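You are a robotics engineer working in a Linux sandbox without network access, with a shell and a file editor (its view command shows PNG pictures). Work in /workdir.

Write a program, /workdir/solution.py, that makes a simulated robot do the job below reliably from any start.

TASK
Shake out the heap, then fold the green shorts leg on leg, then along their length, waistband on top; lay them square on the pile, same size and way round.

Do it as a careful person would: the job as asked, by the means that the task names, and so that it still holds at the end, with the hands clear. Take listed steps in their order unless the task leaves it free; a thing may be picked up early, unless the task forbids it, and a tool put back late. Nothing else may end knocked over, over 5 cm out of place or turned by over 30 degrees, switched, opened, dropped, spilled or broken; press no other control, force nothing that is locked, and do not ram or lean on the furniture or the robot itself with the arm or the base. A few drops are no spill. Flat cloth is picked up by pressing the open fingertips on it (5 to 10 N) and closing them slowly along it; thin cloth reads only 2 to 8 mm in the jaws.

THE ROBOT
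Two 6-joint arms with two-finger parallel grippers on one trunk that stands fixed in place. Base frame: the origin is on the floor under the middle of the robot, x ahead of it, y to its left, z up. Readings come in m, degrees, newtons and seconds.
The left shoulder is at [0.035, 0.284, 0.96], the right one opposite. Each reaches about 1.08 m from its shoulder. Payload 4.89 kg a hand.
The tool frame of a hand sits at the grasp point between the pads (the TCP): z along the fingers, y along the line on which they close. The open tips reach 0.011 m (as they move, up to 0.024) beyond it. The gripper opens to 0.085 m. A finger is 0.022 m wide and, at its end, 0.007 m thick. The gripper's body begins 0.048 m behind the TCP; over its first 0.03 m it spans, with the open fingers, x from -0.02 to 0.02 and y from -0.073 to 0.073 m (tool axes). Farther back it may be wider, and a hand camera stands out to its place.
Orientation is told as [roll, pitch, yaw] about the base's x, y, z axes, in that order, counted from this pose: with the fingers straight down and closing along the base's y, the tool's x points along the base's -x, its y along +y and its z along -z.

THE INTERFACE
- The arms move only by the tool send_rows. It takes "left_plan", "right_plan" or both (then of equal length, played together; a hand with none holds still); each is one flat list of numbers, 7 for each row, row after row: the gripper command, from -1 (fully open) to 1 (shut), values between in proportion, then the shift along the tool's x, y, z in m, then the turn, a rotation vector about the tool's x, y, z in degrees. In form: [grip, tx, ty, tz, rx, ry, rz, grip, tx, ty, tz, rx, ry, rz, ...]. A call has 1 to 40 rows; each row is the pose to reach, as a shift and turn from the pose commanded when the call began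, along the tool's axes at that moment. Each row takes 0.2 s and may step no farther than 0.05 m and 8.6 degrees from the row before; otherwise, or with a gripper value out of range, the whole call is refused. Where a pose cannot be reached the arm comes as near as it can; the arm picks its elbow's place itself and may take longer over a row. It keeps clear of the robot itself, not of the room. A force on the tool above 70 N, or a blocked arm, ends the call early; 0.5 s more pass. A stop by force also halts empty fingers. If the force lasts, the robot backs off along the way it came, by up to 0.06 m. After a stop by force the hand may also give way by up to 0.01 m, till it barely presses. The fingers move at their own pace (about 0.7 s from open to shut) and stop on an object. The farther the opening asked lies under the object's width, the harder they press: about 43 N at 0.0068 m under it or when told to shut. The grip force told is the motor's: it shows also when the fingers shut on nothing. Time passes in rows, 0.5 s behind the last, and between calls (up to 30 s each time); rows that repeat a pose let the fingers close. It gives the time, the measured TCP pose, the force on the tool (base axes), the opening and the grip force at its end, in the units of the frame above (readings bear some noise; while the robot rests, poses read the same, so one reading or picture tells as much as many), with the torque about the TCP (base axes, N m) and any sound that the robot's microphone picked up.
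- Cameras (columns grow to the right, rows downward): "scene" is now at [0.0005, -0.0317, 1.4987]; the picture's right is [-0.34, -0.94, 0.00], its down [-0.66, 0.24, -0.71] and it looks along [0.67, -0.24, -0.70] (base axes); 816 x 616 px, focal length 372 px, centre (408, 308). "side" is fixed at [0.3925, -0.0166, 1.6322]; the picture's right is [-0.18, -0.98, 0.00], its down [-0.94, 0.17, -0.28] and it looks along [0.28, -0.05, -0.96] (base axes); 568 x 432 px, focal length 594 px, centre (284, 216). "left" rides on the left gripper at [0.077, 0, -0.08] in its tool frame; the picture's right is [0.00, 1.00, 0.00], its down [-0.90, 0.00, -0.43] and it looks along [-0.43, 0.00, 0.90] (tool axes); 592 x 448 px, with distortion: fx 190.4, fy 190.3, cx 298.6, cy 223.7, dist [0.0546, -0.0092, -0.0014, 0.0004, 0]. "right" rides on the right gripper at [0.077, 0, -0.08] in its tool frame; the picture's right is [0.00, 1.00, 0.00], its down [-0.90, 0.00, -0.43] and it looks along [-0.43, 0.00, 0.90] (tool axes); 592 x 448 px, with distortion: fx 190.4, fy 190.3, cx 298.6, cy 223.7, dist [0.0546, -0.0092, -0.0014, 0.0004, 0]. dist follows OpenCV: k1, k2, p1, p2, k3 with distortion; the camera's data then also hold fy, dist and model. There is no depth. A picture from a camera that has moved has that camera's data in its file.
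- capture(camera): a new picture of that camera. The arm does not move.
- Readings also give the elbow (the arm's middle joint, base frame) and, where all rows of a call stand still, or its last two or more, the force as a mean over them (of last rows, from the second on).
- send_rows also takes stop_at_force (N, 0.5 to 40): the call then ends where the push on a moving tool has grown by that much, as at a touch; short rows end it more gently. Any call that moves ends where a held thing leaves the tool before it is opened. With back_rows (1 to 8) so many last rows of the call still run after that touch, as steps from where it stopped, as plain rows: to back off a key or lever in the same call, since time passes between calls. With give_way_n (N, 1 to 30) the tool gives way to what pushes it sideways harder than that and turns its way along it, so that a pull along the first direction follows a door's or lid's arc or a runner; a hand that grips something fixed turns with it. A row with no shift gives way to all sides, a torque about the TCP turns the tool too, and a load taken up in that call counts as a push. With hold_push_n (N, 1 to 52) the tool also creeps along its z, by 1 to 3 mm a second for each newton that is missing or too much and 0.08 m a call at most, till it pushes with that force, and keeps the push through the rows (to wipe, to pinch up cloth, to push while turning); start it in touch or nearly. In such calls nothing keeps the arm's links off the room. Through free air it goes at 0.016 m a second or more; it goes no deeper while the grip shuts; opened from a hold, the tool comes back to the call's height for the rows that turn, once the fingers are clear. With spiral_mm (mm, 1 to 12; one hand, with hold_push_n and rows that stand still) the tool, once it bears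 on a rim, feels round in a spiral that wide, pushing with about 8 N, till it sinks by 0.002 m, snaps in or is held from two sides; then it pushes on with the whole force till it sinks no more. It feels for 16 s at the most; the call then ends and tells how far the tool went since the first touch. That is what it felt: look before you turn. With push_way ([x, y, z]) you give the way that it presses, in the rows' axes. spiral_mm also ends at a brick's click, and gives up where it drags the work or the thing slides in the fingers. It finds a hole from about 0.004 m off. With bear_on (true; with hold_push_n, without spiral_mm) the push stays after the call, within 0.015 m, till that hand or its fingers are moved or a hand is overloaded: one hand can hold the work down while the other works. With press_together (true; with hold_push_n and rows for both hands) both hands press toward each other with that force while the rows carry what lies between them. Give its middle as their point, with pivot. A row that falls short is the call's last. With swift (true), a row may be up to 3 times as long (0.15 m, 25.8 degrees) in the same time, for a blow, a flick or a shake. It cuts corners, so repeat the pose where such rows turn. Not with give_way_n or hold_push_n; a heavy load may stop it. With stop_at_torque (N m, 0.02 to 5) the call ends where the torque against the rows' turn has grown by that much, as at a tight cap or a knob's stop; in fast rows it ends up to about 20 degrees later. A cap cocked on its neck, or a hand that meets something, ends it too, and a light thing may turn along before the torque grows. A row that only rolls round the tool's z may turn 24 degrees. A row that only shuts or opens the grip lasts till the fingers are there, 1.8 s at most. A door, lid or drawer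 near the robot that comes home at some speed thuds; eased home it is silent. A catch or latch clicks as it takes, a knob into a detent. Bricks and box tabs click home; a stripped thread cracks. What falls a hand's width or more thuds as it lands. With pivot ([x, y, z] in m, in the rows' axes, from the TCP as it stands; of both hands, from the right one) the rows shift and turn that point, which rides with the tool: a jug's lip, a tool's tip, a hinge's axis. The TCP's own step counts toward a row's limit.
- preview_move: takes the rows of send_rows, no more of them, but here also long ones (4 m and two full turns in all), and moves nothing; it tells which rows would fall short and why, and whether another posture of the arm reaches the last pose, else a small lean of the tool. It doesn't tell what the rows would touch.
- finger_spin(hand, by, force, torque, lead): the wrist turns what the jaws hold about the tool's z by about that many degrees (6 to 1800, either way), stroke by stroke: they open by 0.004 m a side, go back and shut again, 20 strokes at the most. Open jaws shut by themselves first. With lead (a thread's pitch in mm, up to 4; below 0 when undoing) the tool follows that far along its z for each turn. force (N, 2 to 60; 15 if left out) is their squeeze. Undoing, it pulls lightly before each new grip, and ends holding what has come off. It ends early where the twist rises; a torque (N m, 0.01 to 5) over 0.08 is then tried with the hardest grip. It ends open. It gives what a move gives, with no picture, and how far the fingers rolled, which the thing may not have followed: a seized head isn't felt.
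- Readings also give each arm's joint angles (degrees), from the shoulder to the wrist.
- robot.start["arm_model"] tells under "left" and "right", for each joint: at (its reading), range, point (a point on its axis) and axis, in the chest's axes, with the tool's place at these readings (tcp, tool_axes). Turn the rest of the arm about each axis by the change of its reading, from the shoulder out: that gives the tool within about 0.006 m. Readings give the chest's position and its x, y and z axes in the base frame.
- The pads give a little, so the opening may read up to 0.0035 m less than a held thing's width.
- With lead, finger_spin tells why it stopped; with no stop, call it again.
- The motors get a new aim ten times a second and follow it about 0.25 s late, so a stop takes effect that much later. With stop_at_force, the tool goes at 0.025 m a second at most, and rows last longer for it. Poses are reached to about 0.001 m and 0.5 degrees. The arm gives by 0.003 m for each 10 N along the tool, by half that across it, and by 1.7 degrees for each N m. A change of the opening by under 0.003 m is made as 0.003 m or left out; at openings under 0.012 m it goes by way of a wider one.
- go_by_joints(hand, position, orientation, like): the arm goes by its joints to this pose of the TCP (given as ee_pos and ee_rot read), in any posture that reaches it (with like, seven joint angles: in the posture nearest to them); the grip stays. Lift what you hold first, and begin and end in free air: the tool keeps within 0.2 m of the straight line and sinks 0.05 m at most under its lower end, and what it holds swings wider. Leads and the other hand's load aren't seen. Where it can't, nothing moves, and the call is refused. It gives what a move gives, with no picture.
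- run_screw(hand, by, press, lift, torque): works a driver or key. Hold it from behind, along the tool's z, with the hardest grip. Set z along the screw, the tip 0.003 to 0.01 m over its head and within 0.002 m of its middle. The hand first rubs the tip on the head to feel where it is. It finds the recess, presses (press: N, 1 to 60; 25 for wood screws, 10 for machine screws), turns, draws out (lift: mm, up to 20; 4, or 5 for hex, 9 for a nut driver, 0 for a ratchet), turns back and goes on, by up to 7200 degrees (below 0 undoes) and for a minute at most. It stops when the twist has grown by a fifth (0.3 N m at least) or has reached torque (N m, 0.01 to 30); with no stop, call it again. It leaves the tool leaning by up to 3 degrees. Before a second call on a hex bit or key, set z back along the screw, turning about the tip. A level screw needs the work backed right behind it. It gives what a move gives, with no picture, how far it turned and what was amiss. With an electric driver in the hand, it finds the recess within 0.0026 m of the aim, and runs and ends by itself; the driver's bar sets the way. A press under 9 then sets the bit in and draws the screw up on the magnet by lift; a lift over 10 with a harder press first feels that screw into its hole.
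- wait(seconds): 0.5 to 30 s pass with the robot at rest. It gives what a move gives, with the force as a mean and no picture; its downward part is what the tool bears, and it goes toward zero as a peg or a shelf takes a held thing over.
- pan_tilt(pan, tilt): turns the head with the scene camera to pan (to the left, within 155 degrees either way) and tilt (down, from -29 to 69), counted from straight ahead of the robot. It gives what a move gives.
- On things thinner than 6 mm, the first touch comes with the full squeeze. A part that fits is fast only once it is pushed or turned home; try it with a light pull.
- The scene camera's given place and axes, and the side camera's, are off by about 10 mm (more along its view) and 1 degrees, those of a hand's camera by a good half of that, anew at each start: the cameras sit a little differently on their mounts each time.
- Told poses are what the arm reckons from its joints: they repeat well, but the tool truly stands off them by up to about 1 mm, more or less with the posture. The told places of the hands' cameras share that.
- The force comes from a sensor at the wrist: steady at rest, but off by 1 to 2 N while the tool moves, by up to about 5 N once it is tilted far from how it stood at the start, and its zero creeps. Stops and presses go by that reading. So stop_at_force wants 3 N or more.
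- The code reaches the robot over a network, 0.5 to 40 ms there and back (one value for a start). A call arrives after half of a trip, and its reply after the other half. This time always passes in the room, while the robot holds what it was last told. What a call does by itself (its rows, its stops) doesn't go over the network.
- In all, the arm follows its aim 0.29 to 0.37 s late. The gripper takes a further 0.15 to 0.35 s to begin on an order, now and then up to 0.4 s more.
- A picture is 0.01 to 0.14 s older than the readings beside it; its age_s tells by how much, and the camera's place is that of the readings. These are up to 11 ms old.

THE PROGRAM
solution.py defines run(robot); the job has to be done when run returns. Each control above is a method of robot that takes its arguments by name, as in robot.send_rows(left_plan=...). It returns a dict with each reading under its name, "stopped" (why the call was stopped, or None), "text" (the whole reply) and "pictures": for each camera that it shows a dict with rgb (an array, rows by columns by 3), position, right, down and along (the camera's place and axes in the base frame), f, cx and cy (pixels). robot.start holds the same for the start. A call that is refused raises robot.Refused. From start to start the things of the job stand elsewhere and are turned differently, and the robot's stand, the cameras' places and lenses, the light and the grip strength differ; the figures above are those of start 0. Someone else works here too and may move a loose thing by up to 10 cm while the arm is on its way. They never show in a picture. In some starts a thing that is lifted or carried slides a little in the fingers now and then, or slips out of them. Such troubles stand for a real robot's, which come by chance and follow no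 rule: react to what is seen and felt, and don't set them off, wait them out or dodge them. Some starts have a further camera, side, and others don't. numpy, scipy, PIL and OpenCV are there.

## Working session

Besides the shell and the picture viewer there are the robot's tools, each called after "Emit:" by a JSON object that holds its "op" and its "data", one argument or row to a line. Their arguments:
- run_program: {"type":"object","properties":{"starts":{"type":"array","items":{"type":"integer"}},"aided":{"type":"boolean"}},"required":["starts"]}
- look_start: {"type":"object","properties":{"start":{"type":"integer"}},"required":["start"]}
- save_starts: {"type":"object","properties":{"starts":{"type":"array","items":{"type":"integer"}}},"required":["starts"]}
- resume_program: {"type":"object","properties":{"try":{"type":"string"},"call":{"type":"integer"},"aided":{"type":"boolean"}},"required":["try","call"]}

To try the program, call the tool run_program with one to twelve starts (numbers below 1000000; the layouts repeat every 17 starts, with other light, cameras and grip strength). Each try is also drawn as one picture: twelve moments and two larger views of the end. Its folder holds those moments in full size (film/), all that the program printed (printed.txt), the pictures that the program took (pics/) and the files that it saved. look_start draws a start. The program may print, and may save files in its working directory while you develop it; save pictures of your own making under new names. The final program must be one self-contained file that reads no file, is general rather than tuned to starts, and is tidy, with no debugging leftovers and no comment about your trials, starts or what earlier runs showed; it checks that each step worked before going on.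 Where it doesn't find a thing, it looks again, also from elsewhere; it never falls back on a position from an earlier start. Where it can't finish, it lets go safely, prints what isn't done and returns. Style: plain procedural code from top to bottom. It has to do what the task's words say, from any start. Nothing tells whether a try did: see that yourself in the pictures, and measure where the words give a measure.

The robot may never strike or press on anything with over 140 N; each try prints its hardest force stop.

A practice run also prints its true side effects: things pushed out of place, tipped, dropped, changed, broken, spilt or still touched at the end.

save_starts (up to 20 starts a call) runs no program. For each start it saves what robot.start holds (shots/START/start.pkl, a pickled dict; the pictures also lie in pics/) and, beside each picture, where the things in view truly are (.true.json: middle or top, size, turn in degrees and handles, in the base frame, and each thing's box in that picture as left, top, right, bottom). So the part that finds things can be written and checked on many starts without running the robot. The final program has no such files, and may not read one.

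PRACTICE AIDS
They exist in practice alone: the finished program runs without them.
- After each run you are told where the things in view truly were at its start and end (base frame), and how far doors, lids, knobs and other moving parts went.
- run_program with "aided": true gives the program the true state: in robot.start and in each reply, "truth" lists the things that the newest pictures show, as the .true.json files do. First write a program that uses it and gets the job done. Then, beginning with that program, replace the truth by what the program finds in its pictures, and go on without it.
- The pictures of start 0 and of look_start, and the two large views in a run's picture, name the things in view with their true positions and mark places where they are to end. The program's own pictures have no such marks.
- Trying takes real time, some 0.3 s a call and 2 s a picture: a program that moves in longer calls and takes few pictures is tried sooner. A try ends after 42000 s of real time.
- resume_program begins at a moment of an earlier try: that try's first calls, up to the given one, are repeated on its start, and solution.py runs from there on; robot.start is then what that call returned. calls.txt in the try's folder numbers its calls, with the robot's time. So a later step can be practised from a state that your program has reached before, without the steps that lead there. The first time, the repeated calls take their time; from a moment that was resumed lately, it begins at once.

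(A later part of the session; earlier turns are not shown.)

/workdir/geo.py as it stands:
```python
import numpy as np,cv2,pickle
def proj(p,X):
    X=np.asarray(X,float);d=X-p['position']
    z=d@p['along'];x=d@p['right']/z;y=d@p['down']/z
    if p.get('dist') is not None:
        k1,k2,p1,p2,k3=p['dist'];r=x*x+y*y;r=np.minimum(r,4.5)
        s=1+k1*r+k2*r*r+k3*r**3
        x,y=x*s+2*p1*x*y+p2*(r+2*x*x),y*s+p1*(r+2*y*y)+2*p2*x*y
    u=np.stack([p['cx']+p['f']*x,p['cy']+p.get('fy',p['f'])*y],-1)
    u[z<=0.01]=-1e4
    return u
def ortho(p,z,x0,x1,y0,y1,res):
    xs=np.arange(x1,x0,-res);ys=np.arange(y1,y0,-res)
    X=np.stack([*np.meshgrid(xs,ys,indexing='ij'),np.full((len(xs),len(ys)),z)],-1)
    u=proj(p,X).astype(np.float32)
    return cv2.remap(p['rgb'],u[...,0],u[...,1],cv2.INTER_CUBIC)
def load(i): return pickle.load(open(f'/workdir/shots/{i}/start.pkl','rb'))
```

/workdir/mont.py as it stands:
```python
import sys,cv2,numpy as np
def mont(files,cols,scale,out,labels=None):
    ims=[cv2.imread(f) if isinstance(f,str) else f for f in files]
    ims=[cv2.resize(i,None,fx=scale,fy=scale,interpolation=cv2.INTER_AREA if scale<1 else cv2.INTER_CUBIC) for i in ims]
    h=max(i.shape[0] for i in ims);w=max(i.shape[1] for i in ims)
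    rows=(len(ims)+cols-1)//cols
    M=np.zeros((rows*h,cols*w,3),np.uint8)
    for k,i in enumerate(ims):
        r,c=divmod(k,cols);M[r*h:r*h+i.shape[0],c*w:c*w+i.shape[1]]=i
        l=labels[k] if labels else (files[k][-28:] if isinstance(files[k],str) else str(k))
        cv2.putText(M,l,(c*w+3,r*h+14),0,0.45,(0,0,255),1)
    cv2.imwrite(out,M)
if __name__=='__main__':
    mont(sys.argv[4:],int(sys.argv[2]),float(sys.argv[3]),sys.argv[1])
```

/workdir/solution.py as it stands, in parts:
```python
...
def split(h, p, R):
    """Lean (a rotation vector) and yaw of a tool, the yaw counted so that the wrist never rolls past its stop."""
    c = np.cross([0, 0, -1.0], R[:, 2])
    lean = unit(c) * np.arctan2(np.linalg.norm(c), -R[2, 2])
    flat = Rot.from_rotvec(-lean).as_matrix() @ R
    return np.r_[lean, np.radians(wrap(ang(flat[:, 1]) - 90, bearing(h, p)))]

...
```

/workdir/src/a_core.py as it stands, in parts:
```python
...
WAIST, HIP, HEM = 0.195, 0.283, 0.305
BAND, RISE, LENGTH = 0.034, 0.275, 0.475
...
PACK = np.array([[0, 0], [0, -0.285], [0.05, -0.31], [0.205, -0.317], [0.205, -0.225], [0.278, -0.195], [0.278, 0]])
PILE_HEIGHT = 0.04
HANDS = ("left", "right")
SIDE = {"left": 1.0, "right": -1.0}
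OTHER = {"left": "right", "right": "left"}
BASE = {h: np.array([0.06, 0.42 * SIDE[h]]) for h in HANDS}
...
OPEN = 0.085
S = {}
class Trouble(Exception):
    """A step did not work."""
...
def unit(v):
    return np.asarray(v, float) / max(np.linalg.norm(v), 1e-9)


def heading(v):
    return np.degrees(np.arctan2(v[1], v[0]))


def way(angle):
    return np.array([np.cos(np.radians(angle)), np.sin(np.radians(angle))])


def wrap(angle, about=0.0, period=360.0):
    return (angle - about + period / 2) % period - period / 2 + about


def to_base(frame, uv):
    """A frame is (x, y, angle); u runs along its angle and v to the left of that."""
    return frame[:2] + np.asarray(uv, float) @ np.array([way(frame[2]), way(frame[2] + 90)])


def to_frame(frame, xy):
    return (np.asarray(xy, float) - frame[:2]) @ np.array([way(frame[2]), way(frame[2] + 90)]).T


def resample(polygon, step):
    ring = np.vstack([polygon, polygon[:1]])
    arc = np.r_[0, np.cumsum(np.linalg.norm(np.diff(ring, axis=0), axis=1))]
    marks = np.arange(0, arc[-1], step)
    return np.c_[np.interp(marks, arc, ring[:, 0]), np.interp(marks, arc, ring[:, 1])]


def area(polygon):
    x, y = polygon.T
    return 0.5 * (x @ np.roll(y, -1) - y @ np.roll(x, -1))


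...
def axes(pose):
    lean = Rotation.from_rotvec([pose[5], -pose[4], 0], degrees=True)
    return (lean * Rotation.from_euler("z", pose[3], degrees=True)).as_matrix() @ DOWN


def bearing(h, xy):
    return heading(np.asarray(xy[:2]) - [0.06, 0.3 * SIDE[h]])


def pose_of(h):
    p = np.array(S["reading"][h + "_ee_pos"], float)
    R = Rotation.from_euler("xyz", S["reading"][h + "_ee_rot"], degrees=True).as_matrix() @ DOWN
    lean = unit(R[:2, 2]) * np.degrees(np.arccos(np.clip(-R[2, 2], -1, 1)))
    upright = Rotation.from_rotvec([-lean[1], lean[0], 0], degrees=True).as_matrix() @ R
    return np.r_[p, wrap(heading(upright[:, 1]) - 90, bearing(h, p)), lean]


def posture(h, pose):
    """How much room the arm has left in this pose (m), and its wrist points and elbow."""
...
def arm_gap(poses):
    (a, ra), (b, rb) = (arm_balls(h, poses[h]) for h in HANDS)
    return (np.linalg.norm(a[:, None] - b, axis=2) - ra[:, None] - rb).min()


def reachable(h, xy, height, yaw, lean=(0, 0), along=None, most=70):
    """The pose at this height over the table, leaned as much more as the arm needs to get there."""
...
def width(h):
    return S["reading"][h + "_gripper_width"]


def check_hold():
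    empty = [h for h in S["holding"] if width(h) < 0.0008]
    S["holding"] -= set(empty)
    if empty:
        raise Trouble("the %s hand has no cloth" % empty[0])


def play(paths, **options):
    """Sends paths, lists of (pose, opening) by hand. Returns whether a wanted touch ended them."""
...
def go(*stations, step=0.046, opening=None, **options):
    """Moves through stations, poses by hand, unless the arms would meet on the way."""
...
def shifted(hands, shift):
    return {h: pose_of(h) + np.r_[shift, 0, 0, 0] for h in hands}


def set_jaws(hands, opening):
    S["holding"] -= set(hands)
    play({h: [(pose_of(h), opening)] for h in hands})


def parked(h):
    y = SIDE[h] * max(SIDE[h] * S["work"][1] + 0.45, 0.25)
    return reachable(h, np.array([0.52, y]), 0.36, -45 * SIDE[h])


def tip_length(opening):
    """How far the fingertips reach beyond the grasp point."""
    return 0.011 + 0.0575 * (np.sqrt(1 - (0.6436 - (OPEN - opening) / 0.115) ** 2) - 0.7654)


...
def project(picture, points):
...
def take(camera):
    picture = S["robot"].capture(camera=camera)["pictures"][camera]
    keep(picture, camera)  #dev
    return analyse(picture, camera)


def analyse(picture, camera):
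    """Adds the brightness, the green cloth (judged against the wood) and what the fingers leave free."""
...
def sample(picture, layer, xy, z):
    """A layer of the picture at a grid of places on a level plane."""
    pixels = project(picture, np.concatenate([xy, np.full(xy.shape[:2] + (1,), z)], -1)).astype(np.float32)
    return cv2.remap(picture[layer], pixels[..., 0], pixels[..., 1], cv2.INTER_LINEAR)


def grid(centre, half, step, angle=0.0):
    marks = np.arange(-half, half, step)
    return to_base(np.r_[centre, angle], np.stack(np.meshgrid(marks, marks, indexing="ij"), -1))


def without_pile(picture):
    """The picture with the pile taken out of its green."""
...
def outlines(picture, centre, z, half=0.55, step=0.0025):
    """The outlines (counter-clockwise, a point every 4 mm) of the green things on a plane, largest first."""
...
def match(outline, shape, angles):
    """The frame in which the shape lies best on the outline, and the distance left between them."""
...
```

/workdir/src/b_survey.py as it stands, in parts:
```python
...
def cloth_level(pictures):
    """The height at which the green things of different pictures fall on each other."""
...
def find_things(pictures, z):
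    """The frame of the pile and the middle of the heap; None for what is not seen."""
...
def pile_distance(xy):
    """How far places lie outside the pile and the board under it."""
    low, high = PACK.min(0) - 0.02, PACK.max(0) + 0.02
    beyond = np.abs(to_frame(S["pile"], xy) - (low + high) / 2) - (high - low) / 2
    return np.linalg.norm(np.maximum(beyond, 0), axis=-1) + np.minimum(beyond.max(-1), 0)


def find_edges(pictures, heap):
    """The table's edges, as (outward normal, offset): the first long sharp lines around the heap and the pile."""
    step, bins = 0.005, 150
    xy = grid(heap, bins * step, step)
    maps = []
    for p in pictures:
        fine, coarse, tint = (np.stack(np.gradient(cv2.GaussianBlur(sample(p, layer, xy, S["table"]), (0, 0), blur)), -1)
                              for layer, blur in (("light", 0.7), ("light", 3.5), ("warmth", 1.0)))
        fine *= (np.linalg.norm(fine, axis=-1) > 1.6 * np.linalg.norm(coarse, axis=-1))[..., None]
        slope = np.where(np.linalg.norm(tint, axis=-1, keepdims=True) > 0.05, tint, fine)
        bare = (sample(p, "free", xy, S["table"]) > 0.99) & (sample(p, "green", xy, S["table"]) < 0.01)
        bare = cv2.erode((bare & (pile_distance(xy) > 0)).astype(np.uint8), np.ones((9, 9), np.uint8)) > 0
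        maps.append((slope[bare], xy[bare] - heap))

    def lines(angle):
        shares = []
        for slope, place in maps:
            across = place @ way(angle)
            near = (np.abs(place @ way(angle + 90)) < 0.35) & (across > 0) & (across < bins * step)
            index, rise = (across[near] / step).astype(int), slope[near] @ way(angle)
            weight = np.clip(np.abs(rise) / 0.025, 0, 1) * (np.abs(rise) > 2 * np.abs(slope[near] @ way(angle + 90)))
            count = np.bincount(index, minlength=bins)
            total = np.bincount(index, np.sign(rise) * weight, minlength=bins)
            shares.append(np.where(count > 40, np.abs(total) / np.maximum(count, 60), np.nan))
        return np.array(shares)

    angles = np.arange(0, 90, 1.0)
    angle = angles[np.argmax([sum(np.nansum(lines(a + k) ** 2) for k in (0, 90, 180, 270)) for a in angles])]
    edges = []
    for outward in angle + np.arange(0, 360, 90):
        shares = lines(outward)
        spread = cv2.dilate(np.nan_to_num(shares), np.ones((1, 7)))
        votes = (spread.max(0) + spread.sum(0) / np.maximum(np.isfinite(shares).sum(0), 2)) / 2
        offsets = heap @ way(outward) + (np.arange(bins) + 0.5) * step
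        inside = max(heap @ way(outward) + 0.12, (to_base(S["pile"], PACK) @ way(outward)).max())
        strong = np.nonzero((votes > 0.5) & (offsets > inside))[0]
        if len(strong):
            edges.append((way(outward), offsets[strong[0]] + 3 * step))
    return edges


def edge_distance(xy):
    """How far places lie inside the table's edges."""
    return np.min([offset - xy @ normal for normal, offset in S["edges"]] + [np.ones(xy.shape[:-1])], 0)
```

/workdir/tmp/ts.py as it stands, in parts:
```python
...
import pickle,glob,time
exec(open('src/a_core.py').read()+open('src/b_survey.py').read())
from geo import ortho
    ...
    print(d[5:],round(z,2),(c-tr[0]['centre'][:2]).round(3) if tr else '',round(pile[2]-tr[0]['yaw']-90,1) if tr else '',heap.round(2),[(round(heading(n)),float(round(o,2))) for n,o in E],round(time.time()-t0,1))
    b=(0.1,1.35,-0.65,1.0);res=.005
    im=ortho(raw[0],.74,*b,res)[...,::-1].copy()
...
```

```bash
cd /workdir; python3 - <<'E'
s=open('src/b_survey.py').read()
a=s.index('def find_edges');b=s.index('def edge_distance')
s=s[:a]+'''def find_edges(pictures, heap):
    """The table's edges, as (outward normal, offset): the first long sharp lines around the heap and the pile."""
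    step, bins = 0.005, 150
    middle = (2 * heap + to_base(S["pile"], PACK.mean(0))) / 3
    xy = grid(middle, bins * step, step)
    maps = []
    for p in pictures:
        bare = (sample(p, "free", xy, S["table"]) > 0.99) & (sample(p, "green", xy, S["table"]) < 0.01)
        bare = cv2.erode((bare & (pile_distance(xy) > 0)).astype(np.uint8), np.ones((9, 9), np.uint8)) > 0
        fine, coarse, tint = (np.stack(np.gradient(cv2.GaussianBlur(sample(p, layer, xy, S["table"]), (0, 0), blur)), -1)[bare]
                              for layer, blur in (("light", 0.7), ("light", 3.5), ("warmth", 1.0)))
        fine *= (np.linalg.norm(fine, axis=-1) > 1.7 * np.linalg.norm(coarse, axis=-1))[:, None]
        maps.append(((fine / 0.025, tint / 0.06), xy[bare] - middle))

    def lines(angle):
        """By picture and distance: along what share of a line the brightness or the colour jumps."""
        shares = []
        for slopes, place in maps:
            across = place @ way(angle)
            near = (np.abs(place @ way(angle + 90)) < 0.35) & (across > 0) & (across < bins * step)
            index = (across[near] / step).astype(int)
            count = np.bincount(index, minlength=bins)
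            jumps = [np.clip(slope[near] @ way(angle), -1, 1) for slope in slopes]
            total = np.max([np.abs(np.bincount(index, jump, minlength=bins)) for jump in jumps], 0)
            shares.append(np.where(count > 40, total / np.maximum(count, 70), np.nan))
        return np.array(shares)

    angles = np.arange(0, 90, 1.0)
    angle = angles[np.argmax([sum(np.nansum(lines(a + k) ** 2) for k in (0, 90, 180, 270)) for a in angles])]
    edges = []
    for outward in angle + np.arange(0, 360, 90):
        shares = lines(outward)
        spread = cv2.dilate(np.nan_to_num(shares), np.ones((1, 7)))
        votes = (spread.max(0) + spread.sum(0) / np.maximum(np.isfinite(shares).sum(0), 2)) / 2
        offsets = middle @ way(outward) + (np.arange(bins) + 0.5) * step
        inside = max(heap @ way(outward) + 0.12, (to_base(S["pile"], PACK) @ way(outward)).max())
        strong = np.nonzero((votes > 0.55) & (offsets > inside))[0]
        if len(strong):
            edges.append((way(outward), offsets[strong[0]] + 3 * step))
        S.setdefault("dbg", []).append((outward, offsets, votes))  #dev
    return edges


'''+s[b:]
open('src/b_survey.py','w').write(s)
E
cat >> tmp/ts.py <<'E'
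E
sed -i "s/^    b=(0.1,1.35/    for o,off,v in S['dbg']:\n        if 170<o%360<190 or 260<o%360<280: print('      ',o,' '.join('%d'%min(9,10*x) for x in v[24:104:2]).replace(' ',''),round(off[24],2))\n    b=(0.1,1.35/" tmp/ts.py; python3 tmp/ts.py | sed 's/\[[^(]*\] *\[(/[(/' | paste - - - | cut -c1-220
```

```text
006_start0 0.74   [(1, 1.15), (-179, -0.39), (-89, 0.29)] 1.9	       181.0 2111110000011115577664444444443555321137 -0.56	       271.0 1000233333332000000011110035888653333333 0.0
006_start1 0.76   [(0, 1.26), (180, -0.47), (-90, 0.17)] 1.8	       180.0 1111111112222888866644444444323344222113 -0.61	       270.0 2101100111111122244477664356665513445554 -0.04
006_start11 0.76   [(1, 1.08), (-179, -0.3), (-89, 0.28)] 1.8	       181.0 1111111277786444455566665100011111112222 -0.39	       271.0 1111111122111110001110157788751112233441 0.03
006_start15 0.78   [(0, 1.12), (180, -0.32), (-90, 0.14)] 1.9	       180.0 1111222246777654444455555411111110001111 -0.42	       270.0 0111111100011111124446788866522234443044 -0.09
006_start2 0.77 [(0, 1.3), (180, -0.51), (-90, 0.32)] 1.8	       180.0 0000000122278887699987444433334444211000 -0.63	       270.0 3333100012221100000001222677752212333366 0.06
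006_start3 0.75 [(0, 1.21), (180, -0.46), (-90, 0.3)] 1.8	       180.0 1111111116779888544444544455652111166666 -0.56	       270.0 3222001111111111110001112667766222333320 0.04
006_start4 0.77   [(0, 1.04), (180, -0.26), (-90, 0.32)] 1.8	       180.0 0111100111267776666666500000000000011111 -0.38	       270.0 1223321000011111100000000001778855111233 0.03
006_start5 0.76   [(0, 1.23), (180, -0.46), (-90, 0.23)] 2.0	       180.0 1112222788976654444344436666222113555540 -0.54	       270.0 3211110012233332110012224666655544444455 -0.03
006_start6 0.77   [(0, 1.26), (180, -0.46), (-90, 0.23)] 1.8	       180.0 1111101112256787776544443333444421111125 -0.58	       270.0 1111110000011344555532000112577766444144 -0.07
006_start7 0.75 [(0, 1.21), (180, -0.46), (-90, 0.21)] 1.8	       180.0 1111111122668999745555554443555532221126 -0.57	       270.0 2222111111124444443101136677543444403333 -0.04
006_start8 0.77   [(0, 1.25), (180, -0.46), (-90, 0.33)] 1.8	       180.0 1000111112567877754444444333333111113666 -0.58	       270.0 2223333100011111111100000001126677544111 0.01
006_start9 0.75 [(0, 1.22), (180, -0.45), (-90, 0.27)] 1.8	       180.0 1111101111688887555555566545666311111366 -0.57	       270.0 1111122221222211000000003777762033344454 0.01
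007_start19 0.78   [(0, 1.38), (180, -0.55), (-90, 0.32)] 1.7	       180.0 1000012222577888875578877644436666443333 -0.66	       270.0 1122222221112221000000000167776200124444 0.04
007_start27 0.77   [(0, 0.98), (-90, 0.48)] 1.7	       180.0 0000111111111000000000000000000000000000 -0.32	       270.0 0000000000000000355559777236655402222111 0.26
007_start29 0.77   [(135, -0.21), (-135, -0.13), (-45, 1.01)] 1.8	007_start30 0.79   [(0, 1.08), (180, -0.27), (-90, 0.0)] 1.6	       180.0 1122221111122235779834444440000000000000 -0.43
       270.0 0111111111111111100000068899874555545421 -0.24	007_start31 0.73   [(0, 1.32), (180, -0.56), (-90, 0.19)] 1.7	       180.0 1111111223387886633399998444466633356664 -0.68
       270.0 0000222211111001111222211110457766535555 -0.12	007_start33 0.73   [(0, 1.27), (180, -0.56), (-90, 0.18)] 1.8	       180.0 1113234887976645888884444444433677753110 -0.64
       270.0 0033333111111111123332100147776413455521 -0.1		
```

```bash
cd /workdir; sed -i 's/(votes > 0.55)/(votes > 0.57)/; /S.setdefault("dbg"/d' src/b_survey.py; sed -i "/for o,off,v in S\['dbg'\]/,+1d" tmp/ts.py
cat >> src/b_survey.py <<'E'


def free_distance(xy):
    return np.minimum(edge_distance(xy), pile_distance(xy))


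def best_place(spots, hands, angles, liked=0.0):
    """The frame that best keeps spots (u, v, margin) on free table and points (hand, u, v, reach) within reach."""
    x, y, angle = (a.ravel() for a in np.meshgrid(np.arange(0.3, 1.0, 0.01), np.arange(-0.6, 0.7, 0.01), angles))
    origin, along, left = np.c_[x, y], way(angle).T, way(angle + 90).T
    lacks = [margin - free_distance(origin + u * along + v * left) for u, v, margin in spots]
    for h, u, v, reach in hands:
        distance = np.linalg.norm(origin + u * along + v * left - BASE[h], axis=1)
        lacks += [distance - reach, 0.42 - distance]
    best = np.argmin(np.exp(np.array(lacks) / 0.025).sum(0) + 0.5 * ((angle - liked) / 30) ** 2)
    return np.r_[origin[best], angle[best]]


def touch_table(xy, level):
    """Feels the height of the table at a bare spot."""
    h = nearer_hand(xy)
    S["table"] = level
    go({h: reachable(h, xy, 0.07, 0), OTHER[h]: parked(OTHER[h])}, opening={h: OPEN})
    if not go(shifted([h], [0, 0, -0.17]), stop_at_force=4):
        raise Trouble("no table is felt")
    go({h: pose_of(h)}, {h: pose_of(h)}, {h: pose_of(h)}, hold_push_n=4)
    pose = pose_of(h)
    S["table"] = pose[2] + axes(pose)[2, 2] * tip_length(OPEN) + 0.001
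    log("touched %.4f" % S["table"])  #dev
    go(shifted([h], [0, 0, 0.2]))


def nearer_hand(xy):
    return min(HANDS, key=lambda h: np.linalg.norm(xy - BASE[h]))


def look(xy, distance, yaw=0.0, h=None):
    """A picture from above; the other hand steps aside."""
    h = h or nearer_hand(xy)
    poses = []
    for lean in range(0, 50, 5):
        pose = np.r_[0, 0, 0, wrap(yaw, bearing(h, xy), 180), lean * way(bearing(h, xy))]
        pose[:3] = np.r_[xy, S["table"]] - axes(pose) @ [0.077 - 0.05 * distance, 0, distance - 0.08]
        poses.append(pose)
    pose = max(poses, key=lambda pose: min(posture(h, pose)[0], 0))
    go({h: pose, OTHER[h]: parked(OTHER[h])}, opening={h: OPEN})
    return take(h)


def look_at_pile():
    """Finds the pile anew from above, and returns that picture."""
    for distance in (0.45, 0.6):
        middle = to_base(S["pile"], PACK.mean(0))
        picture = look(middle, distance, S["pile"][2], "left")
        rings = outlines(picture, middle, S["table"] + PILE_HEIGHT)
        fits = [match(ring, PACK, S["pile"][2] + np.array([-25, 0, 25])) for ring in rings
                if np.linalg.norm(ring.mean(0) - middle) < 0.2]
        if fits and min(error for _, error in fits) < 0.012:
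            S["pile"] = min(fits, key=lambda fit: fit[1])[0]
            break
    return picture


def survey():
    """Finds the table, the pile and the heap, and picks the middle of the free part of the table."""
    for x, y, z, pan in ((0.6, 0.07, 1.25, 0), (0.65, 0.3, 1.3, 25), (0.65, -0.2, 1.3, -25)):
        go({h: np.r_[x, y + 0.28 * SIDE[h], z, 0, -5, 0] for h in HANDS}, opening={h: OPEN for h in HANDS})
        S["reading"] = S["robot"].pan_tilt(pan=pan, tilt=40)
        pictures = [take(camera) for camera in ("left", "right", "scene")]
        level = cloth_level(pictures)
        S["pile"], heap = find_things(pictures, level)
        if heap is not None:
            break
    else:
        raise Trouble("the heap and the pile are not both seen")
    S["table"], S["work"], S["shorts"] = level - 0.02, heap, heap
    xy = grid(heap, 0.5, 0.02).reshape(-1, 2)
    S["edges"] = find_edges(pictures, heap)
    room = np.minimum(free_distance(xy), np.linalg.norm(xy - heap, axis=1) - 0.15)
    reach = np.min([np.linalg.norm(xy - BASE[h], axis=1) for h in HANDS], 0)
    touch_table(xy[np.argmax(np.minimum(room, 0.09) - np.maximum(np.abs(reach - 0.68) - 0.2, 0) - 0.01 * reach)], level)
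    look_at_pile()
    S["edges"] = find_edges(pictures, heap)
    spots = [(*(0.2 * way(angle)), 0.0) for angle in range(0, 360, 45)]
    S["work"] = best_place(spots, [(h, 0, 0, 0.92) for h in HANDS], [0.0])[:2]
    S["reading"] = S["robot"].pan_tilt(pan=float(heading(S["work"])), tilt=36)
    log("survey level %.2f pile %s edges %s work %s" % (level, S["pile"].round(3), [(round(heading(n)), round(float(o), 2)) for n, o in S["edges"]], S["work"]))  #dev
E
cat > src/c_fold.py <<'E'


# ---------------------------------------------------------------- handling cloth

def pinch_pose(h, xy, closing, yaw_near, opening, thickness=0.004, tilt=0.0, lean=(0, 0)):
    """Open fingertips just over cloth at xy, to close along the given angle.

    With tilt, the finger ahead in that direction stands higher than the other.
    """
    yaw = wrap(closing - 90, yaw_near, 180)
    pose = reachable(h, xy, 0.02, yaw, np.add(lean, tilt * way(closing)), way(yaw), 30)
    R = axes(pose)
    height = thickness + 0.011 * abs(R[2, 0]) + (opening / 2 + 0.007) * abs(R[2, 1])
    pose[:3] = np.r_[xy, S["table"] + height] - R[:, 2] * tip_length(opening)
    return pose


def pinch(poses, opening):
    """Presses the open fingertips on the cloth and closes them slowly."""
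    above = {h: pose + [0, 0, 0.1, 0, 0, 0] for h, pose in poses.items()}
    idle = {h: parked(h) for h in HANDS if h not in poses and h not in S["holding"]}
    go({**above, **idle}, opening=opening)
    go({h: pose + [0, 0, 0.02, 0, 0, 0] for h, pose in poses.items()}, poses)
    log("at")  #dev
    play({h: [(pose_of(h), gap) for gap in (opening[h], opening[h], opening[h], opening[h] / 2, 0)] for h in poses},
         hold_push_n=7)
    log("pinched")  #dev
    S["holding"] |= set(poses)
    check_hold()


def release(back):
    """Opens a little and draws the hands out of the cloth, by hand along the given shift, then upward."""
    set_jaws(list(back), 0.035)
    out = {h: pose_of(h) + np.r_[shift, 0, 0, 0] for h, shift in back.items()}
    go(out, {h: pose + [0, 0, 0.13, 0, 0, 0] for h, pose in out.items()})
    log("released")  #dev


def shake(hands, depth, times):
    low, high = shifted(hands, [0, 0, -depth]), shifted(hands, [0, 0, 0])
    play({h: [(pose[h], 0) for pose in (low, low, high, high) * times] for h in hands}, swift=True)
    log("shaken")  #dev


def stretch(longest):
    """Parts the hands step by step till the cloth between them is just taut; returns their distance."""
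    def apart():
        return pose_of("left")[:3] - pose_of("right")[:3]

    def pull():
        return np.subtract(S["reading"]["right_force"], S["reading"]["left_force"]) @ unit(apart()) / 2

    slack = min(pull(), 2.0)
    while pull() - slack < 2.5 and np.linalg.norm(apart()) < longest:
        go({h: pose_of(h) + np.r_[0.006 * SIDE[h] * unit(apart()), 0, 0, 0] for h in HANDS})
    log("stretched %.3f %.1f" % (np.linalg.norm(apart()), pull() - slack))  #dev
    return np.linalg.norm(apart()) - 0.001 * max(pull() - slack, 0) - 0.004


def pair(frame, u, span, height, yaw, lean=15):
    """Both hands side by side across a frame, the fingers pointing a little along it."""
    return {h: reachable(h, to_base(frame, [u, SIDE[h] * span / 2]), height, frame[2] - yaw * SIDE[h], lean * way(frame[2]))
            for h in HANDS}


def held_frame():
    """The frame between the two hands, with the left one on its left."""
    left, right = (pose_of(h)[:2] for h in HANDS)
    return np.r_[(left + right) / 2, heading(left - right) - 90], np.linalg.norm(left - right)


def turning(start, end):
    """Frames from start to end, at most 30 degrees apart."""
    end = np.r_[end[:2], wrap(end[2], start[2])]
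    return np.linspace(start, end, int(abs(end[2] - start[2]) // 30) + 2)[1:]


def let_go():
    """Puts down whatever is still held, over the free table, and clears the hands."""
    if len(S["holding"]) == 2:
        set_jaws(["right"], 0.05)
    idle = [h for h in HANDS if h not in S["holding"]]
    set_jaws(idle, 0.05)
    go({h: reachable(h, pose_of(h)[:2] + [0, 0.05 * SIDE[h]], max(pose_of(h)[2] - S["table"], 0.2), pose_of(h)[3]) for h in idle},
       {h: parked(h) for h in idle})
    for h in list(S["holding"]):
        yaw = pose_of(h)[3]
        go({h: reachable(h, S["work"] - [0, 0.1 * SIDE[h]], max(pose_of(h)[2] - S["table"], 0.4), yaw)},
           {h: reachable(h, S["work"] + [0, 0.12 * SIDE[h]], 0.12, yaw)})
        release({h: [0, 0, 0.05]})
        S["shorts"] = S["work"]


# ---------------------------------------------------------------- shaking out

def see_shorts(distance=0.6, yaw=0.0):
    """A picture of the shorts on the table and their outline."""
    for xy in (S["shorts"], S["work"], S["work"] + [-0.15, -0.15], S["work"] + [0.1, 0.3]):
        for _ in range(2):
            picture = without_pile(look(xy, distance, yaw))
            rings = [ring for ring in outlines(picture, xy, S["table"] + 0.006) if edge_distance(ring.mean(0)) > -0.03]
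            if not rings or area(rings[0]) < 0.015:
                break
            S["shorts"] = (rings[0].max(0) + rings[0].min(0)) / 2
            if np.linalg.norm(S["shorts"] - xy) < 0.07:
                return picture, rings[0]
            xy = S["shorts"]
        else:
            return picture, rings[0]
    raise Trouble("the shorts are not seen")


def tip_of(ring, score):
    """The point of an outline with the best score, and the way from there into the cloth."""
    index = np.argmax(score)
    inward = unit(ring[np.arange(index - 14, index + 15) % len(ring)].mean(0) - ring[index])
    return ring[index], inward


def grab_heap(ring):
    """Takes the heap by the part that sticks out farthest."""
    score = np.linalg.norm(ring - ring.mean(0), axis=1)
    score -= 3 * np.maximum(0.04 - free_distance(ring), 0)
    score -= 3 * np.maximum(np.min([np.linalg.norm(ring - BASE[h], axis=1) for h in HANDS], 0) - 0.92, 0)
    for missed in S["grabbed"]:
        score -= 0.2 * (np.linalg.norm(ring - missed, axis=1) < 0.04)
    tip, inward = tip_of(ring, score)
    S["grabbed"].append(tip)
    h = nearer_hand(tip)
    pinch({h: pinch_pose(h, tip + 0.033 * inward, heading(inward) + 90, bearing(h, tip), 0.05, 0.008)}, {h: 0.05})
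    return h


def hanging_length(h):
    """How far the cloth hangs down from a hand, as the head sees it."""
    picture = without_pile(take("scene"))
    hand = pose_of(h)[:3]
    ahead = unit(hand[:2] - picture["position"][:2])
    side, drop = np.meshgrid(np.arange(-0.2, 0.2, 0.005), np.arange(0, 0.8, 0.005))
    plane = np.concatenate([hand[:2] + side[..., None] * [-ahead[1], ahead[0]], hand[2] - drop[..., None]], -1)
    pixels = project(picture, plane).astype(np.float32)
    mask = (cv2.remap(picture["green"], pixels[..., 0], pixels[..., 1], cv2.INTER_LINEAR) > 0.5).astype(np.uint8)
    count, labels = cv2.connectedComponents(cv2.morphologyEx(mask, cv2.MORPH_CLOSE, np.ones((7, 3), np.uint8)))
    sizes = np.bincount(labels[drop < 0.4], minlength=count + 1)[1:]
    if sizes.max() < 60:
        raise Trouble("no cloth is seen hanging from the %s hand" % h)
    return float(np.clip(drop[labels == 1 + np.argmax(sizes)].max(), 0.3, 0.74))


def take_lowest_point(h):
    """Shakes the shorts from one hand, trails their lowest point on the table and takes it with the other.

    Returns how long they hung.
    """
    other, away = OTHER[h], 90 * SIDE[h]
    frame = best_place([(-0.08, 0, 0.03), (0.03, 0.1, 0.03), (0.03, -0.1, 0.03), (0.3, 0, 0)],
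                       [(other, -0.05, 0, 0.9), (h, -0.03, 0, 0.9), (h, 0.33, 0, 0.9)], away + np.arange(-30, 31, 15), away)
    yaw, top = -50 * SIDE[h], to_base(frame, [-0.03, 0])
    go({h: reachable(h, (pose_of(h)[:2] + top) / 2, 0.35, (pose_of(h)[3] + yaw) / 2), other: parked(other)},
       {h: reachable(h, top, 0.78, yaw)}, opening={other: OPEN})
    shake([h], 0.1, 2)
    length = hanging_length(h)
    log("hang %.3f" % length)  #dev
    end = to_base(frame, [0.33, 0])
    go({h: reachable(h, top, length + 0.01, yaw)},
       {h: reachable(h, end, length - 0.19, yaw),
        other: reachable(other, to_base(frame, [0.01, 0]), 0.26, frame[2])})
    for _ in range(3):
        rings = outlines(without_pile(take(other)), frame[:2], S["table"] + 0.004, 0.3)
        if not rings:
            raise Trouble("the trailing end is not seen")
        tip, inward = tip_of(rings[0], -to_frame(frame, rings[0])[:, 0] - np.maximum(0.02 - free_distance(rings[0]), 0))
        closing = frame[2] + np.clip(wrap(heading(inward) - frame[2]), -40, 40) + 90
        try:
            pinch({other: pinch_pose(other, tip + 0.03 * inward, closing, frame[2], 0.05)}, {other: 0.05})
            return length
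        except Trouble:
            if S["holding"] != {h}:
                raise
            set_jaws([other], OPEN)
            go({other: reachable(other, tip + 0.03 * inward, 0.26, frame[2]), **shifted([h], [0, 0, -0.04])})
    raise Trouble("the trailing end stays on the table")


def spread(ring):
    """Gets two far corners of the heap into the hands and lays it down between them."""
    h = grab_heap(ring)
    length = take_lowest_point(h)
    if length < 0.56:
        set_jaws([h], OPEN)
        length = take_lowest_point(OTHER[h])
    span = float(np.clip(length - 0.13, 0.32, 0.52))
    spots = [(u, side * v, 0.0) for u, v in ((0.06, 0.15), (0.2, 0.24), (0.42, 0.2)) for side in (1, -1)] + [(0.5, 0, 0)]
    hands = [(h, u, SIDE[h] * 0.24, 1.02) for h in HANDS for u in (0, 0.43)]
    frame = best_place(spots, hands, np.arange(-45, 46, 5))
    go(pair(frame, 0.12, span, 0.56, 55))
    shake(HANDS, 0.08, 1)
    take("scene")  #dev
    go(pair(frame, 0, span, 0.46, 55), pair(frame, 0.33, span, 0.22, 55), pair(frame, 0.43, span - 0.05, 0.07, 55))
    release({h: [0, 0, 0.04] for h in HANDS})
    S["shorts"] = to_base(frame, [0.25, 0])


def waist_edges(picture, ring):
    """Stretches of the outline between two corners that may be the waistband: (score, points), best first.

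    The waistband shows by its seam, a thin dark line that runs along the edge.
    """
    ahead, behind = np.roll(ring, -6, 0) - ring, ring - np.roll(ring, 6, 0)
    bend = wrap(heading(ahead.T) - heading(behind.T))
    inward = way(heading((ahead + behind).T) + 90).T
    depths = BAND + np.arange(-0.014, 0.0141, 0.002)
    light = sample(picture, "light", ring[:, None] + inward[:, None] * depths[:, None], S["table"] + 0.005)
    light = sum(np.roll(light, k, 0) for k in range(-2, 3)) / 5
    dip = (np.minimum(light[:, :-6], light[:, 6:]) - light[:, 3:-3]).max(1)
    seam = np.clip((dip - 0.005) / 0.015, 0, 1)
    corners = np.nonzero((bend > 35) & (bend >= np.max([np.roll(bend, k) for k in range(-5, 6)], 0)))[0]
    found = []
    for first in corners:
        for last in corners:
            index = np.arange(first, last + 1 + len(ring) * (last < first)) % len(ring)
            arc = 0.004 * (len(index) - 1)
            if 0.26 < arc < 0.45 and np.linalg.norm(ring[first] - ring[last]) > 0.78 * arc:
                found.append((seam[index[6:-6]].mean() - 2 * abs(arc - 2 * WAIST), ring[index]))
    return sorted(found, key=lambda edge: -edge[0])


def find_waist(picture, ring):
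    """The waistband's edge from its left corner to its right one, checked from close by, or None."""
    for score, edge in waist_edges(picture, ring)[:3]:
        log("edge %.2f %s %s" % (score, edge[0].round(3), edge[-1].round(3)))  #dev
        if score > 0.1:
            middle = (edge[0] + edge[-1] + 2 * edge[len(edge) // 2]) / 4
            close = without_pile(look(middle, 0.3, heading(edge[0] - edge[-1]) - 90))
            found = [e for near in outlines(close, middle, S["table"] + 0.005, 0.32, 0.002)[:1] for e in waist_edges(close, near)]
            if found: log("close %.2f %s %s" % (found[0][0], found[0][1][0].round(3), found[0][1][-1].round(3)))  #dev
            if found and found[0][0] > 0.45:
                return found[0][1]
    return None


def lay_flat(edge):
    """Takes the waistband by both corners, shakes the shorts and lays them out, the legs away from the robot."""
    options = []
    for hands in (HANDS, HANDS[::-1]):
        poses = {}
        for h, points in zip(hands, (edge, edge[::-1])):
            along = unit(points[14] - points[3])
            inward = way(heading(along) + (90 if points is edge else -90))
            outward = heading(points[0] - points[-1])
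            poses[h] = pinch_pose(h, points[6] + 0.024 * inward, heading(inward), outward + 180, 0.04)
        options.append((min(min(posture(h, poses[h])[0] for h in HANDS), arm_gap(poses), 0.01)
                        + 0.01 * (poses["left"][1] - poses["right"][1]), poses))
    room, poses = max(options, key=lambda option: option[0])
    if room < -0.02 or min(free_distance(poses[h][:2]) for h in HANDS) < -0.005:
        return False
    pinch(poses, {h: 0.04 for h in HANDS})
    spots = [(u, side * v, margin) for u, v, margin in ((0, 0.2, 0.01), (0.27, 0.27, -0.03), (0.47, 0.27, -0.03)) for side in (1, -1)]
    hands = [(h, u, SIDE[h] * 0.17, 1.02) for h in HANDS for u in (0, 0.53)]
    far = nearer_hand(S["work"])
    frame = best_place(spots + [(0.58, 0, 0)], hands + [(far, 0.45, 0, 1.0)], np.arange(-45, 46, 5))
    start, span = held_frame()
    span -= 0.01
    marks = turning(start, np.r_[to_base(frame, [0.3, 0]), frame[2]])
    go(shifted(HANDS, [0, 0, 0.04]), *[pair(mark, 0, span, 0.2 + 0.42 * (k + 1) / len(marks), 90) for k, mark in enumerate(marks)])
    span = stretch(2 * WAIST - 0.02)
    go(pair(frame, 0.3, span, 0.62, 90))
    shake(HANDS, 0.12, 2)
    take("scene")  #dev
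    go(pair(frame, 0.53, span, 0.48, 90), pair(frame, 0.24, span, 0.25, 90, 25), pair(frame, 0.06, span, 0.07, 90, 40),
       pair(frame, 0.01, span, 0.028, 90, 40))
    log("laid flat")  #dev
    release({h: np.r_[-0.035 * way(frame[2]), 0.02] for h in HANDS})
    S["shorts"] = to_base(frame, [LENGTH / 2, 0])
    S["angle"] = frame[2]
    return True


# ---------------------------------------------------------------- folding

HALF = np.array([[0, 0], [0, -WAIST], [RISE, -HIP], [LENGTH, -0.295], [LENGTH, -0.01], [RISE, 0]])
FLAT = np.array([[0, WAIST], [0, -WAIST], [RISE, -0.27], [LENGTH, -0.27], [LENGTH, 0.27], [RISE, 0.27]])


def crossings(points, axis, value):
    """Where an outline crosses the line on which one coordinate has this value: the other one, sorted."""
    side = points[:, axis] > value
    return np.sort(points[side != np.roll(side, 1), 1 - axis])


def hull_of(ring):
    hull = cv2.convexHull(ring.astype(np.float32))[:, 0].astype(float)
    return resample(hull if area(hull) > 0 else hull[::-1], 0.004)


def middle_line(ring):
    """The middle of the waistband, the place between the legs at their hems and the gap there; None unless flat."""
    frame, error = match(hull_of(ring), FLAT, [S["angle"]])
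    log("flat? error %.4f area %.3f" % (error, area(ring)))  #dev
    if error > 0.02 or area(ring) < 0.185:
        return None
    uv = to_frame(frame, ring)
    top = crossings(uv, 1, 0)[0]
    sides = np.array([crossings(uv, 0, top + u)[[0, -1]] for u in (0.03, 0.05, 0.07)])
    hem = min(crossings(uv, 1, v)[-1] for v in (-0.08, 0.08)) - 0.02
    cuts = crossings(uv, 0, hem)
    gaps = [gap for gap in cuts[1:-1].reshape(-1, 2) if abs(gap.mean()) < 0.06] or [np.full(2, cuts[[0, -1]].mean())]
    gap = max(gaps, key=np.ptp)
    log("hem %.3f gap %s waist %s" % (hem - top + 0.02, gap.round(3), sides.mean(0).round(3)))  #dev
    return to_base(frame, [top + 0.014, sides.mean()]), to_base(frame, [hem, gap.mean()]), np.ptp(gap)


def fold_leg_on_leg(waist, hems, gap):
    """Lifts the shorts by their middle line, so that the legs hang against each other, and lays them on their side."""
    angle = heading(hems - waist)
    opening = float(np.clip(gap + 0.036, 0.045, OPEN))
    far = nearer_hand(hems)
    near = OTHER[far]
    pinch({far: pinch_pose(far, hems, angle + 90, angle, opening), near: pinch_pose(near, waist, angle + 90, angle, 0.04)},
          {far: opening, near: 0.04})
    spots = [(0, 0, 0.01), (0, -0.2, 0.01), (0.27, 0, 0), (0.27, -0.29, -0.01), (0.47, 0, 0), (0.47, -0.3, -0.01), (0.56, -0.15, 0)]
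    hands = [(h, u, v, 1.02) for h, u in ((far, 0.45), (near, 0.0)) for v in (0, -0.34)] + [(far, 0, -0.1, 0.9)]
    frame = best_place(spots, hands, np.arange(-45, 46, 5))

    def line(frame, v, span, height, roll):
        for roll_near in np.linspace(roll, -20, 5):
            poses = {h: reachable(h, to_base(frame, [u, v]), height, frame[2], r * way(frame[2] - 90))
                     for h, u, r in ((far, span, roll), (near, 0, roll_near))}
            if arm_gap(poses) > 0.03:
                break
        return poses

    span = np.linalg.norm(pose_of(far)[:2] - pose_of(near)[:2]) - 0.012
    go(line(np.r_[pose_of(near)[:2], angle], 0, span, 0.2, 0), line(frame, -0.2, span, 0.38, 0))
    span = stretch(LENGTH - 0.02)
    go(line(frame, -0.22, span, 0.38, 0))
    shake(HANDS, 0.05, 1)
    take("scene"), take(near), take(far)  #dev
    go(line(frame, -0.36, span, 0.3, 0), line(frame, -0.18, span, 0.18, 15), line(frame, -0.05, span, 0.06, 30),
       line(frame, 0, span, 0.028, 30))
    log("laid half")  #dev
    release({h: np.r_[0.035 * way(frame[2] + 90), 0.02] for h in HANDS})
    S["shorts"], S["angle"] = to_base(frame, [LENGTH / 2, -0.14]), frame[2]


def half_frame(ring):
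    """The frame of shorts that lie leg on leg, at the fold's waist end; None if they do not lie so."""
    frame, error = match(ring, HALF, [S["angle"]])
    log("half? error %.4f area %.3f" % (error, area(ring)))  #dev
    return frame if error < 0.022 else None


def fold_in_length(frame, ring):
    """Takes the waistband and lays it over the hems, so that the pack gets the size of those on the pile."""
    size = np.ptp(PACK, axis=0)
    frame[2] += np.degrees(np.clip(size[1] - 0.008 - np.ptp(to_frame(frame, ring)[:, 1]), 0, 0.025) / LENGTH)
    uv = to_frame(frame, ring)
    sides = crossings(uv, 0, crossings(uv, 1, -0.1)[0] + 0.025)[[-1, 0]]
    grips = {"left": sides[0] - 0.028, "right": sides[1] + 0.028}
    if "1" in S["variant"]: grips = {nearer_hand(to_base(frame, [0.5, -0.1])): sides.mean() - 0.01}  #dev
    tops = {h: crossings(uv, 1, v)[0] for h, v in grips.items()}
    leans = {h: -20 * SIDE[h] * way(frame[2] + 90) * (len(grips) - 1) for h in grips}
    yaws = {h: frame[2] - 90 * SIDE[h] for h in grips}
    inset, tilt = (0.012, 8) if "e" in S["variant"] else (0.025, 0)  #dev
    pinch({h: pinch_pose(h, to_base(frame, [tops[h] + inset, v]), frame[2], yaws[h], 0.04, 0.003 if tilt else 0.008, tilt, leans[h])
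           for h, v in grips.items()}, {h: 0.04 for h in grips})
    travel = 2 * size[0] - 0.03
    top = np.mean(list(tops.values()))

    def band(u, height, flipped=False, roll=0):
        return {h: reachable(h, to_base(frame, [top + u + (top - tops[h] if flipped else tops[h] - top), v]), height, yaws[h],
                             leans[h] + roll * way(frame[2])) for h, v in grips.items()}

    for drag in np.arange(0.02, 0.23, 0.02):
        if all(np.linalg.norm(to_base(frame, [top + travel - drag, v]) - BASE[h]) < 0.93 for h, v in grips.items()):
            break
    start = 0.02 - drag
    go(band(0.02, 0.05, roll=15), band(start, 0.05, roll=15), band(start + 0.12 * travel, 0.15),
       band(start + 0.45 * travel, 0.21, True), band(start + 0.8 * travel, 0.15, True, -10), band(start + travel, 0.055, True, -20),
       band(start + travel, 0.035, True, -20), step=0.04)
    log("folded drag %.2f" % drag)  #dev
    release({h: np.r_[0.035 * way(frame[2]), 0.02] for h in grips})
    S["shorts"], S["angle"] = to_base(frame, [top + start + travel - 0.12, -0.15]), frame[2]


def pack_frame(ring):
    """The frame of the folded pack; None if the shorts do not lie so."""
    frame, error = match(ring, PACK, [S["angle"]])
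    log("pack? error %.4f size %s" % (error, np.ptp(to_frame(frame, ring), axis=0).round(3)))  #dev
    return frame if error < 0.03 else None


def stack(frame, ring):
    """Takes the pack by its second fold and draws it onto the pile."""
    h = "left"
    uv = to_frame(frame, ring)
    middle = (uv.max(0) + uv.min(0)) / 2
    v = uv[:, 1].max() - 0.137
    edge = crossings(uv, 1, v)[0]
    inset, tilt, opening, thickness = {"p": (0.035, 0, 0.05, 0.016), "s": (0.018, 14, 0.06, 0.002), "c": (0.014, 40, 0.06, 0.002)}[S["variant"][-1]]  #dev
    pinch({h: pinch_pose(h, to_base(frame, [edge + inset, v]), frame[2], frame[2] - 90, opening, thickness, tilt)}, {h: opening})
    aim = (PACK.max(0) + PACK.min(0)) / 2 + [edge + 0.015, v] - middle
    pile = S["pile"]

    def over(u, height, lean):
        return {h: reachable(h, to_base(pile, aim + [u, 0]), PILE_HEIGHT + height, pile[2] - 90, lean * way(pile[2]))}

    go({h: reachable(h, to_base(frame, [edge + 0.06, v]), 0.15, frame[2] - 90, 15 * way(frame[2]))},
       {h: reachable(h, to_base(frame, [edge + 0.2, v]), 0.36, frame[2] - 90)}, step=0.035)
    log("pack up")  #dev
    take("scene"), take("left")  #dev
    go(over(0.33, 0.31, 0), over(0.33, 0.28, 0), step=0.035)
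    take("scene")  #dev
    go(over(0.17, 0.17, 15), over(0.04, 0.06, 40), over(0, 0.028, 45), step=0.03)
    log("on pile")  #dev
    release({h: np.r_[-0.04 * way(pile[2]), 0.02]})


# ---------------------------------------------------------------- the job

def fold_and_stack():
    """Looks at the shorts and does the next step, until they lie on the pile."""
    state = "heap"
    for _ in range(S["rounds"]):
        try:
            picture, ring = see_shorts(0.45 if state in ("half", "pack") else 0.6, S["angle"])
            log("see " + state)  #dev
            if state == "pack" and (frame := pack_frame(ring)) is not None:
                look_at_pile()
                stack(frame, ring)
                look(to_base(S["pile"], PACK.mean(0)), 0.45, S["pile"][2], "left"), take("scene"), log("end")  #dev
                return
            if state in ("half", "pack") and (frame := half_frame(ring)) is not None:
                fold_in_length(frame, ring)
                state = "pack"
            elif state in ("flat", "half") and (line := middle_line(ring)) is not None:
                fold_leg_on_leg(*line)
                state = "half"
            elif state != "heap" and (edge := dev_waist(find_waist(picture, ring), ring)) is not None and lay_flat(edge):
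                state = "flat"
            else:
                spread(ring)
                state = "spread"
        except Trouble as trouble:
            log("trouble %s" % trouble)  #dev
            let_go()
    raise Trouble("too many tries")


def run(robot):
    S.update(robot=robot, reading=robot.start, holding=set(), wood={}, grabbed=[], angle=0.0,
             opening={h: OPEN for h in HANDS})
    dev_begin()  #dev
    try:
        survey()
        fold_and_stack()
    except Trouble as trouble:
        print("Not done:", trouble)
E
cat > src/z_dev.py <<'E'


#dev-begin
LAYOUTS = [(0.713, -0.07), (0.767, 0.003), (0.792, -0.047), (0.692, -0.054), (0.499, -0.086), (0.671, -0.013), (0.702, 0.03), (0.694, 0.039), (0.709, -0.038), (0.68, -0.016), (0.449, -0.303), (0.51, -0.073), (0.569, -0.062), (0.573, 0.204), (0.802, 0.126), (0.523, 0.044), (0.781, 0.09)]
VARIANTS = {0: "2es", 1: "2mp", 2: "2ec", 3: "1es", 4: "2ms", 5: "1mc", 7: "2ep", 10: "2mc", 12: "1ep", 13: "2es", 14: "1ms", 16: "2ec"}


def truth(name="hiking"):
    for t in S["reading"].get("truth") or []:
        if name in t["name"]:
            S["truth", name] = t
            break
    return S.get(("truth", name))


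def dev_begin():
    S["t0"], S["n"], S["log"], S["rounds"], S["variant"] = time.time(), 0, open("log.txt", "w"), 7, "2es"
    if truth():
        k = int(np.argmin(np.linalg.norm(np.array(LAYOUTS) - truth()["centre"][:2], axis=1)))
        S["variant"] = VARIANTS.get(k, "2es")
        log("layout %d variant %s" % (k, S["variant"]))


def log(tag):
    r = S["reading"]
    S["tag"] = re.sub(r"\W+", "", tag.split()[0])
    print("[%s] real %.0f t %.1f" % (tag, time.time() - S["t0"], r["time"]), *["| %s %s f %s w %.4f" % (h[0], pose_of(h).round(3).tolist(), r[h + "_force"], width(h)) for h in HANDS], file=S["log"], flush=True)
    t = truth()
    if t:
        print("    H", t["own_corners"][:2], "W", t["own_corners"][2:], "neck", t["neck"], "open", t["lies_open"], "top", t["top_z"], "corners", t["corners"], file=S["log"], flush=True)


def keep(picture, camera):
    S["n"] += 1
    with open("snap_%02d_%s_%s.pkl" % (S["n"], camera, S.get("tag")), "wb") as f:
        pickle.dump({**picture, "truth": truth(), "S": {k: S.get(k) for k in ("table", "pile", "edges", "wood", "angle", "shorts", "work")}, "reading": {k: v for k, v in S["reading"].items() if k not in ("pictures", "truth")}}, f)
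    print("    snap", S["n"], camera, file=S["log"], flush=True)


def dev_waist(edge, ring):
    t = truth()
    if not t:
        return edge
    W = np.array(t["own_corners"])[2:, :2]
    if edge is not None:
        log("waist error %s" % np.linalg.norm(edge[[0, -1], None] - W, axis=2).min(1).round(3))
        return edge
    d, i = cKDTree(ring).query(W)
    log("waist missed; true corners off outline by %s" % d.round(3))
    if d.max() < 0.02 and np.linalg.norm(W[0] - W[1]) > 0.27:
        arcs = [ring[np.arange(a, b + 1 + len(ring) * (b < a)) % len(ring)] for a, b in (i, i[::-1])]
        return min(arcs, key=len)
#dev-end
E
cat > build.sh <<'E'
cat src/a_core.py src/b_survey.py src/c_fold.py src/z_dev.py > solution.py
E
sh build.sh; cat > tmp/tw.py <<'E'
import sys;sys.path.insert(0,'/workdir')
from solution import *
import solution as so,glob
so.log=lambda t:print('  ',t)
for f in sorted(glob.glob('runs/006_start[04]/snap_*_[lr]*_hemlaid.pkl')+glob.glob('runs/006_start[04]/snap_*_[lr]*_flat.pkl')+glob.glob('runs/006_start[38]/snap_*_[lr]*_hemlaid.pkl')):
    S.clear();S.update(wood={},table=.74,angle=0.)
    raw=pickle.load(open(f,'rb'));cam='left' if 'left' in f else 'right'
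    p=analyse(raw,cam);t=[t for t in raw['truth'] if 'hiking' in t['name']][0]
    ring=outlines(p,np.array(t['centre'][:2]),.746,.4)[0]
    print(f[5:],np.array(t['own_corners'])[2:,:2].tolist(),[(round(float(s),2),e[0].round(2).tolist(),e[-1].round(2).tolist()) for s,e in waist_edges(p,ring)[:2]])
    if 'flat' in f: print(middle_line(ring))
E
python3 tmp/tw.py
```

```text
006_start0/snap_13_left_hemlaid.pkl [[0.571, -0.027], [0.74, 0.297]] [(0.86, [0.75, 0.31], [0.6, 0.04]), (0.48, [1.04, 0.26], [0.75, 0.31])]
006_start0/snap_14_right_hemlaid.pkl [[0.571, -0.027], [0.74, 0.297]] [(0.24, [0.95, -0.27], [0.89, -0.0]), (0.08, [0.89, -0.0], [0.56, -0.01])]
006_start0/snap_19_left_flat.pkl [[0.492, -0.167], [0.478, 0.2]] [(0.12, [0.48, 0.04], [0.91, 0.04]), (-0.2, [0.91, 0.04], [0.93, 0.3])]
   flat? error 0.0968 area 0.101
None
006_start0/snap_20_right_flat.pkl [[0.492, -0.167], [0.478, 0.2]] [(0.16, [0.89, -0.0], [0.47, -0.0])]
   flat? error 0.1043 area 0.093
None
006_start3/snap_13_left_hemlaid.pkl [[0.694, -0.096], [0.492, -0.26]] [(0.03, [0.77, 0.15], [0.51, 0.23])]
006_start3/snap_14_right_hemlaid.pkl [[0.694, -0.096], [0.492, -0.26]] [(0.75, [0.68, -0.04], [0.48, -0.27]), (0.5, [0.59, -0.05], [0.48, -0.27])]
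006_start4/snap_13_left_hemlaid.pkl [[0.364, 0.007], [0.581, 0.317]] [(0.94, [0.58, 0.31], [0.37, 0.02]), (0.45, [0.85, 0.24], [0.58, 0.31])]
006_start4/snap_14_right_hemlaid.pkl [[0.364, 0.007], [0.581, 0.317]] [(0.38, [0.4, -0.02], [0.69, -0.28]), (0.02, [0.69, -0.28], [0.68, -0.02])]
006_start4/snap_19_left_flat.pkl [[0.303, -0.223], [0.341, 0.05]] [(-0.02, [0.3, 0.02], [0.75, 0.03])]
   flat? error 0.1192 area 0.073
None
006_start4/snap_20_right_flat.pkl [[0.303, -0.223], [0.341, 0.05]] [(0.13, [0.75, -0.04], [0.32, -0.02])]
   flat? error 0.0947 area 0.103
NoneTraceback (most recent call last):
  File "/workdir/tmp/tw.py", line 9, in <module>
    ring=outlines(p,np.array(t['centre'][:2]),.746,.4)[0]
         ~~~~~~~~~~~~~~~~~~~~~~~~~~~~~~~~~~~~~~~~~~~~~^^^
IndexError: list index out of range
```

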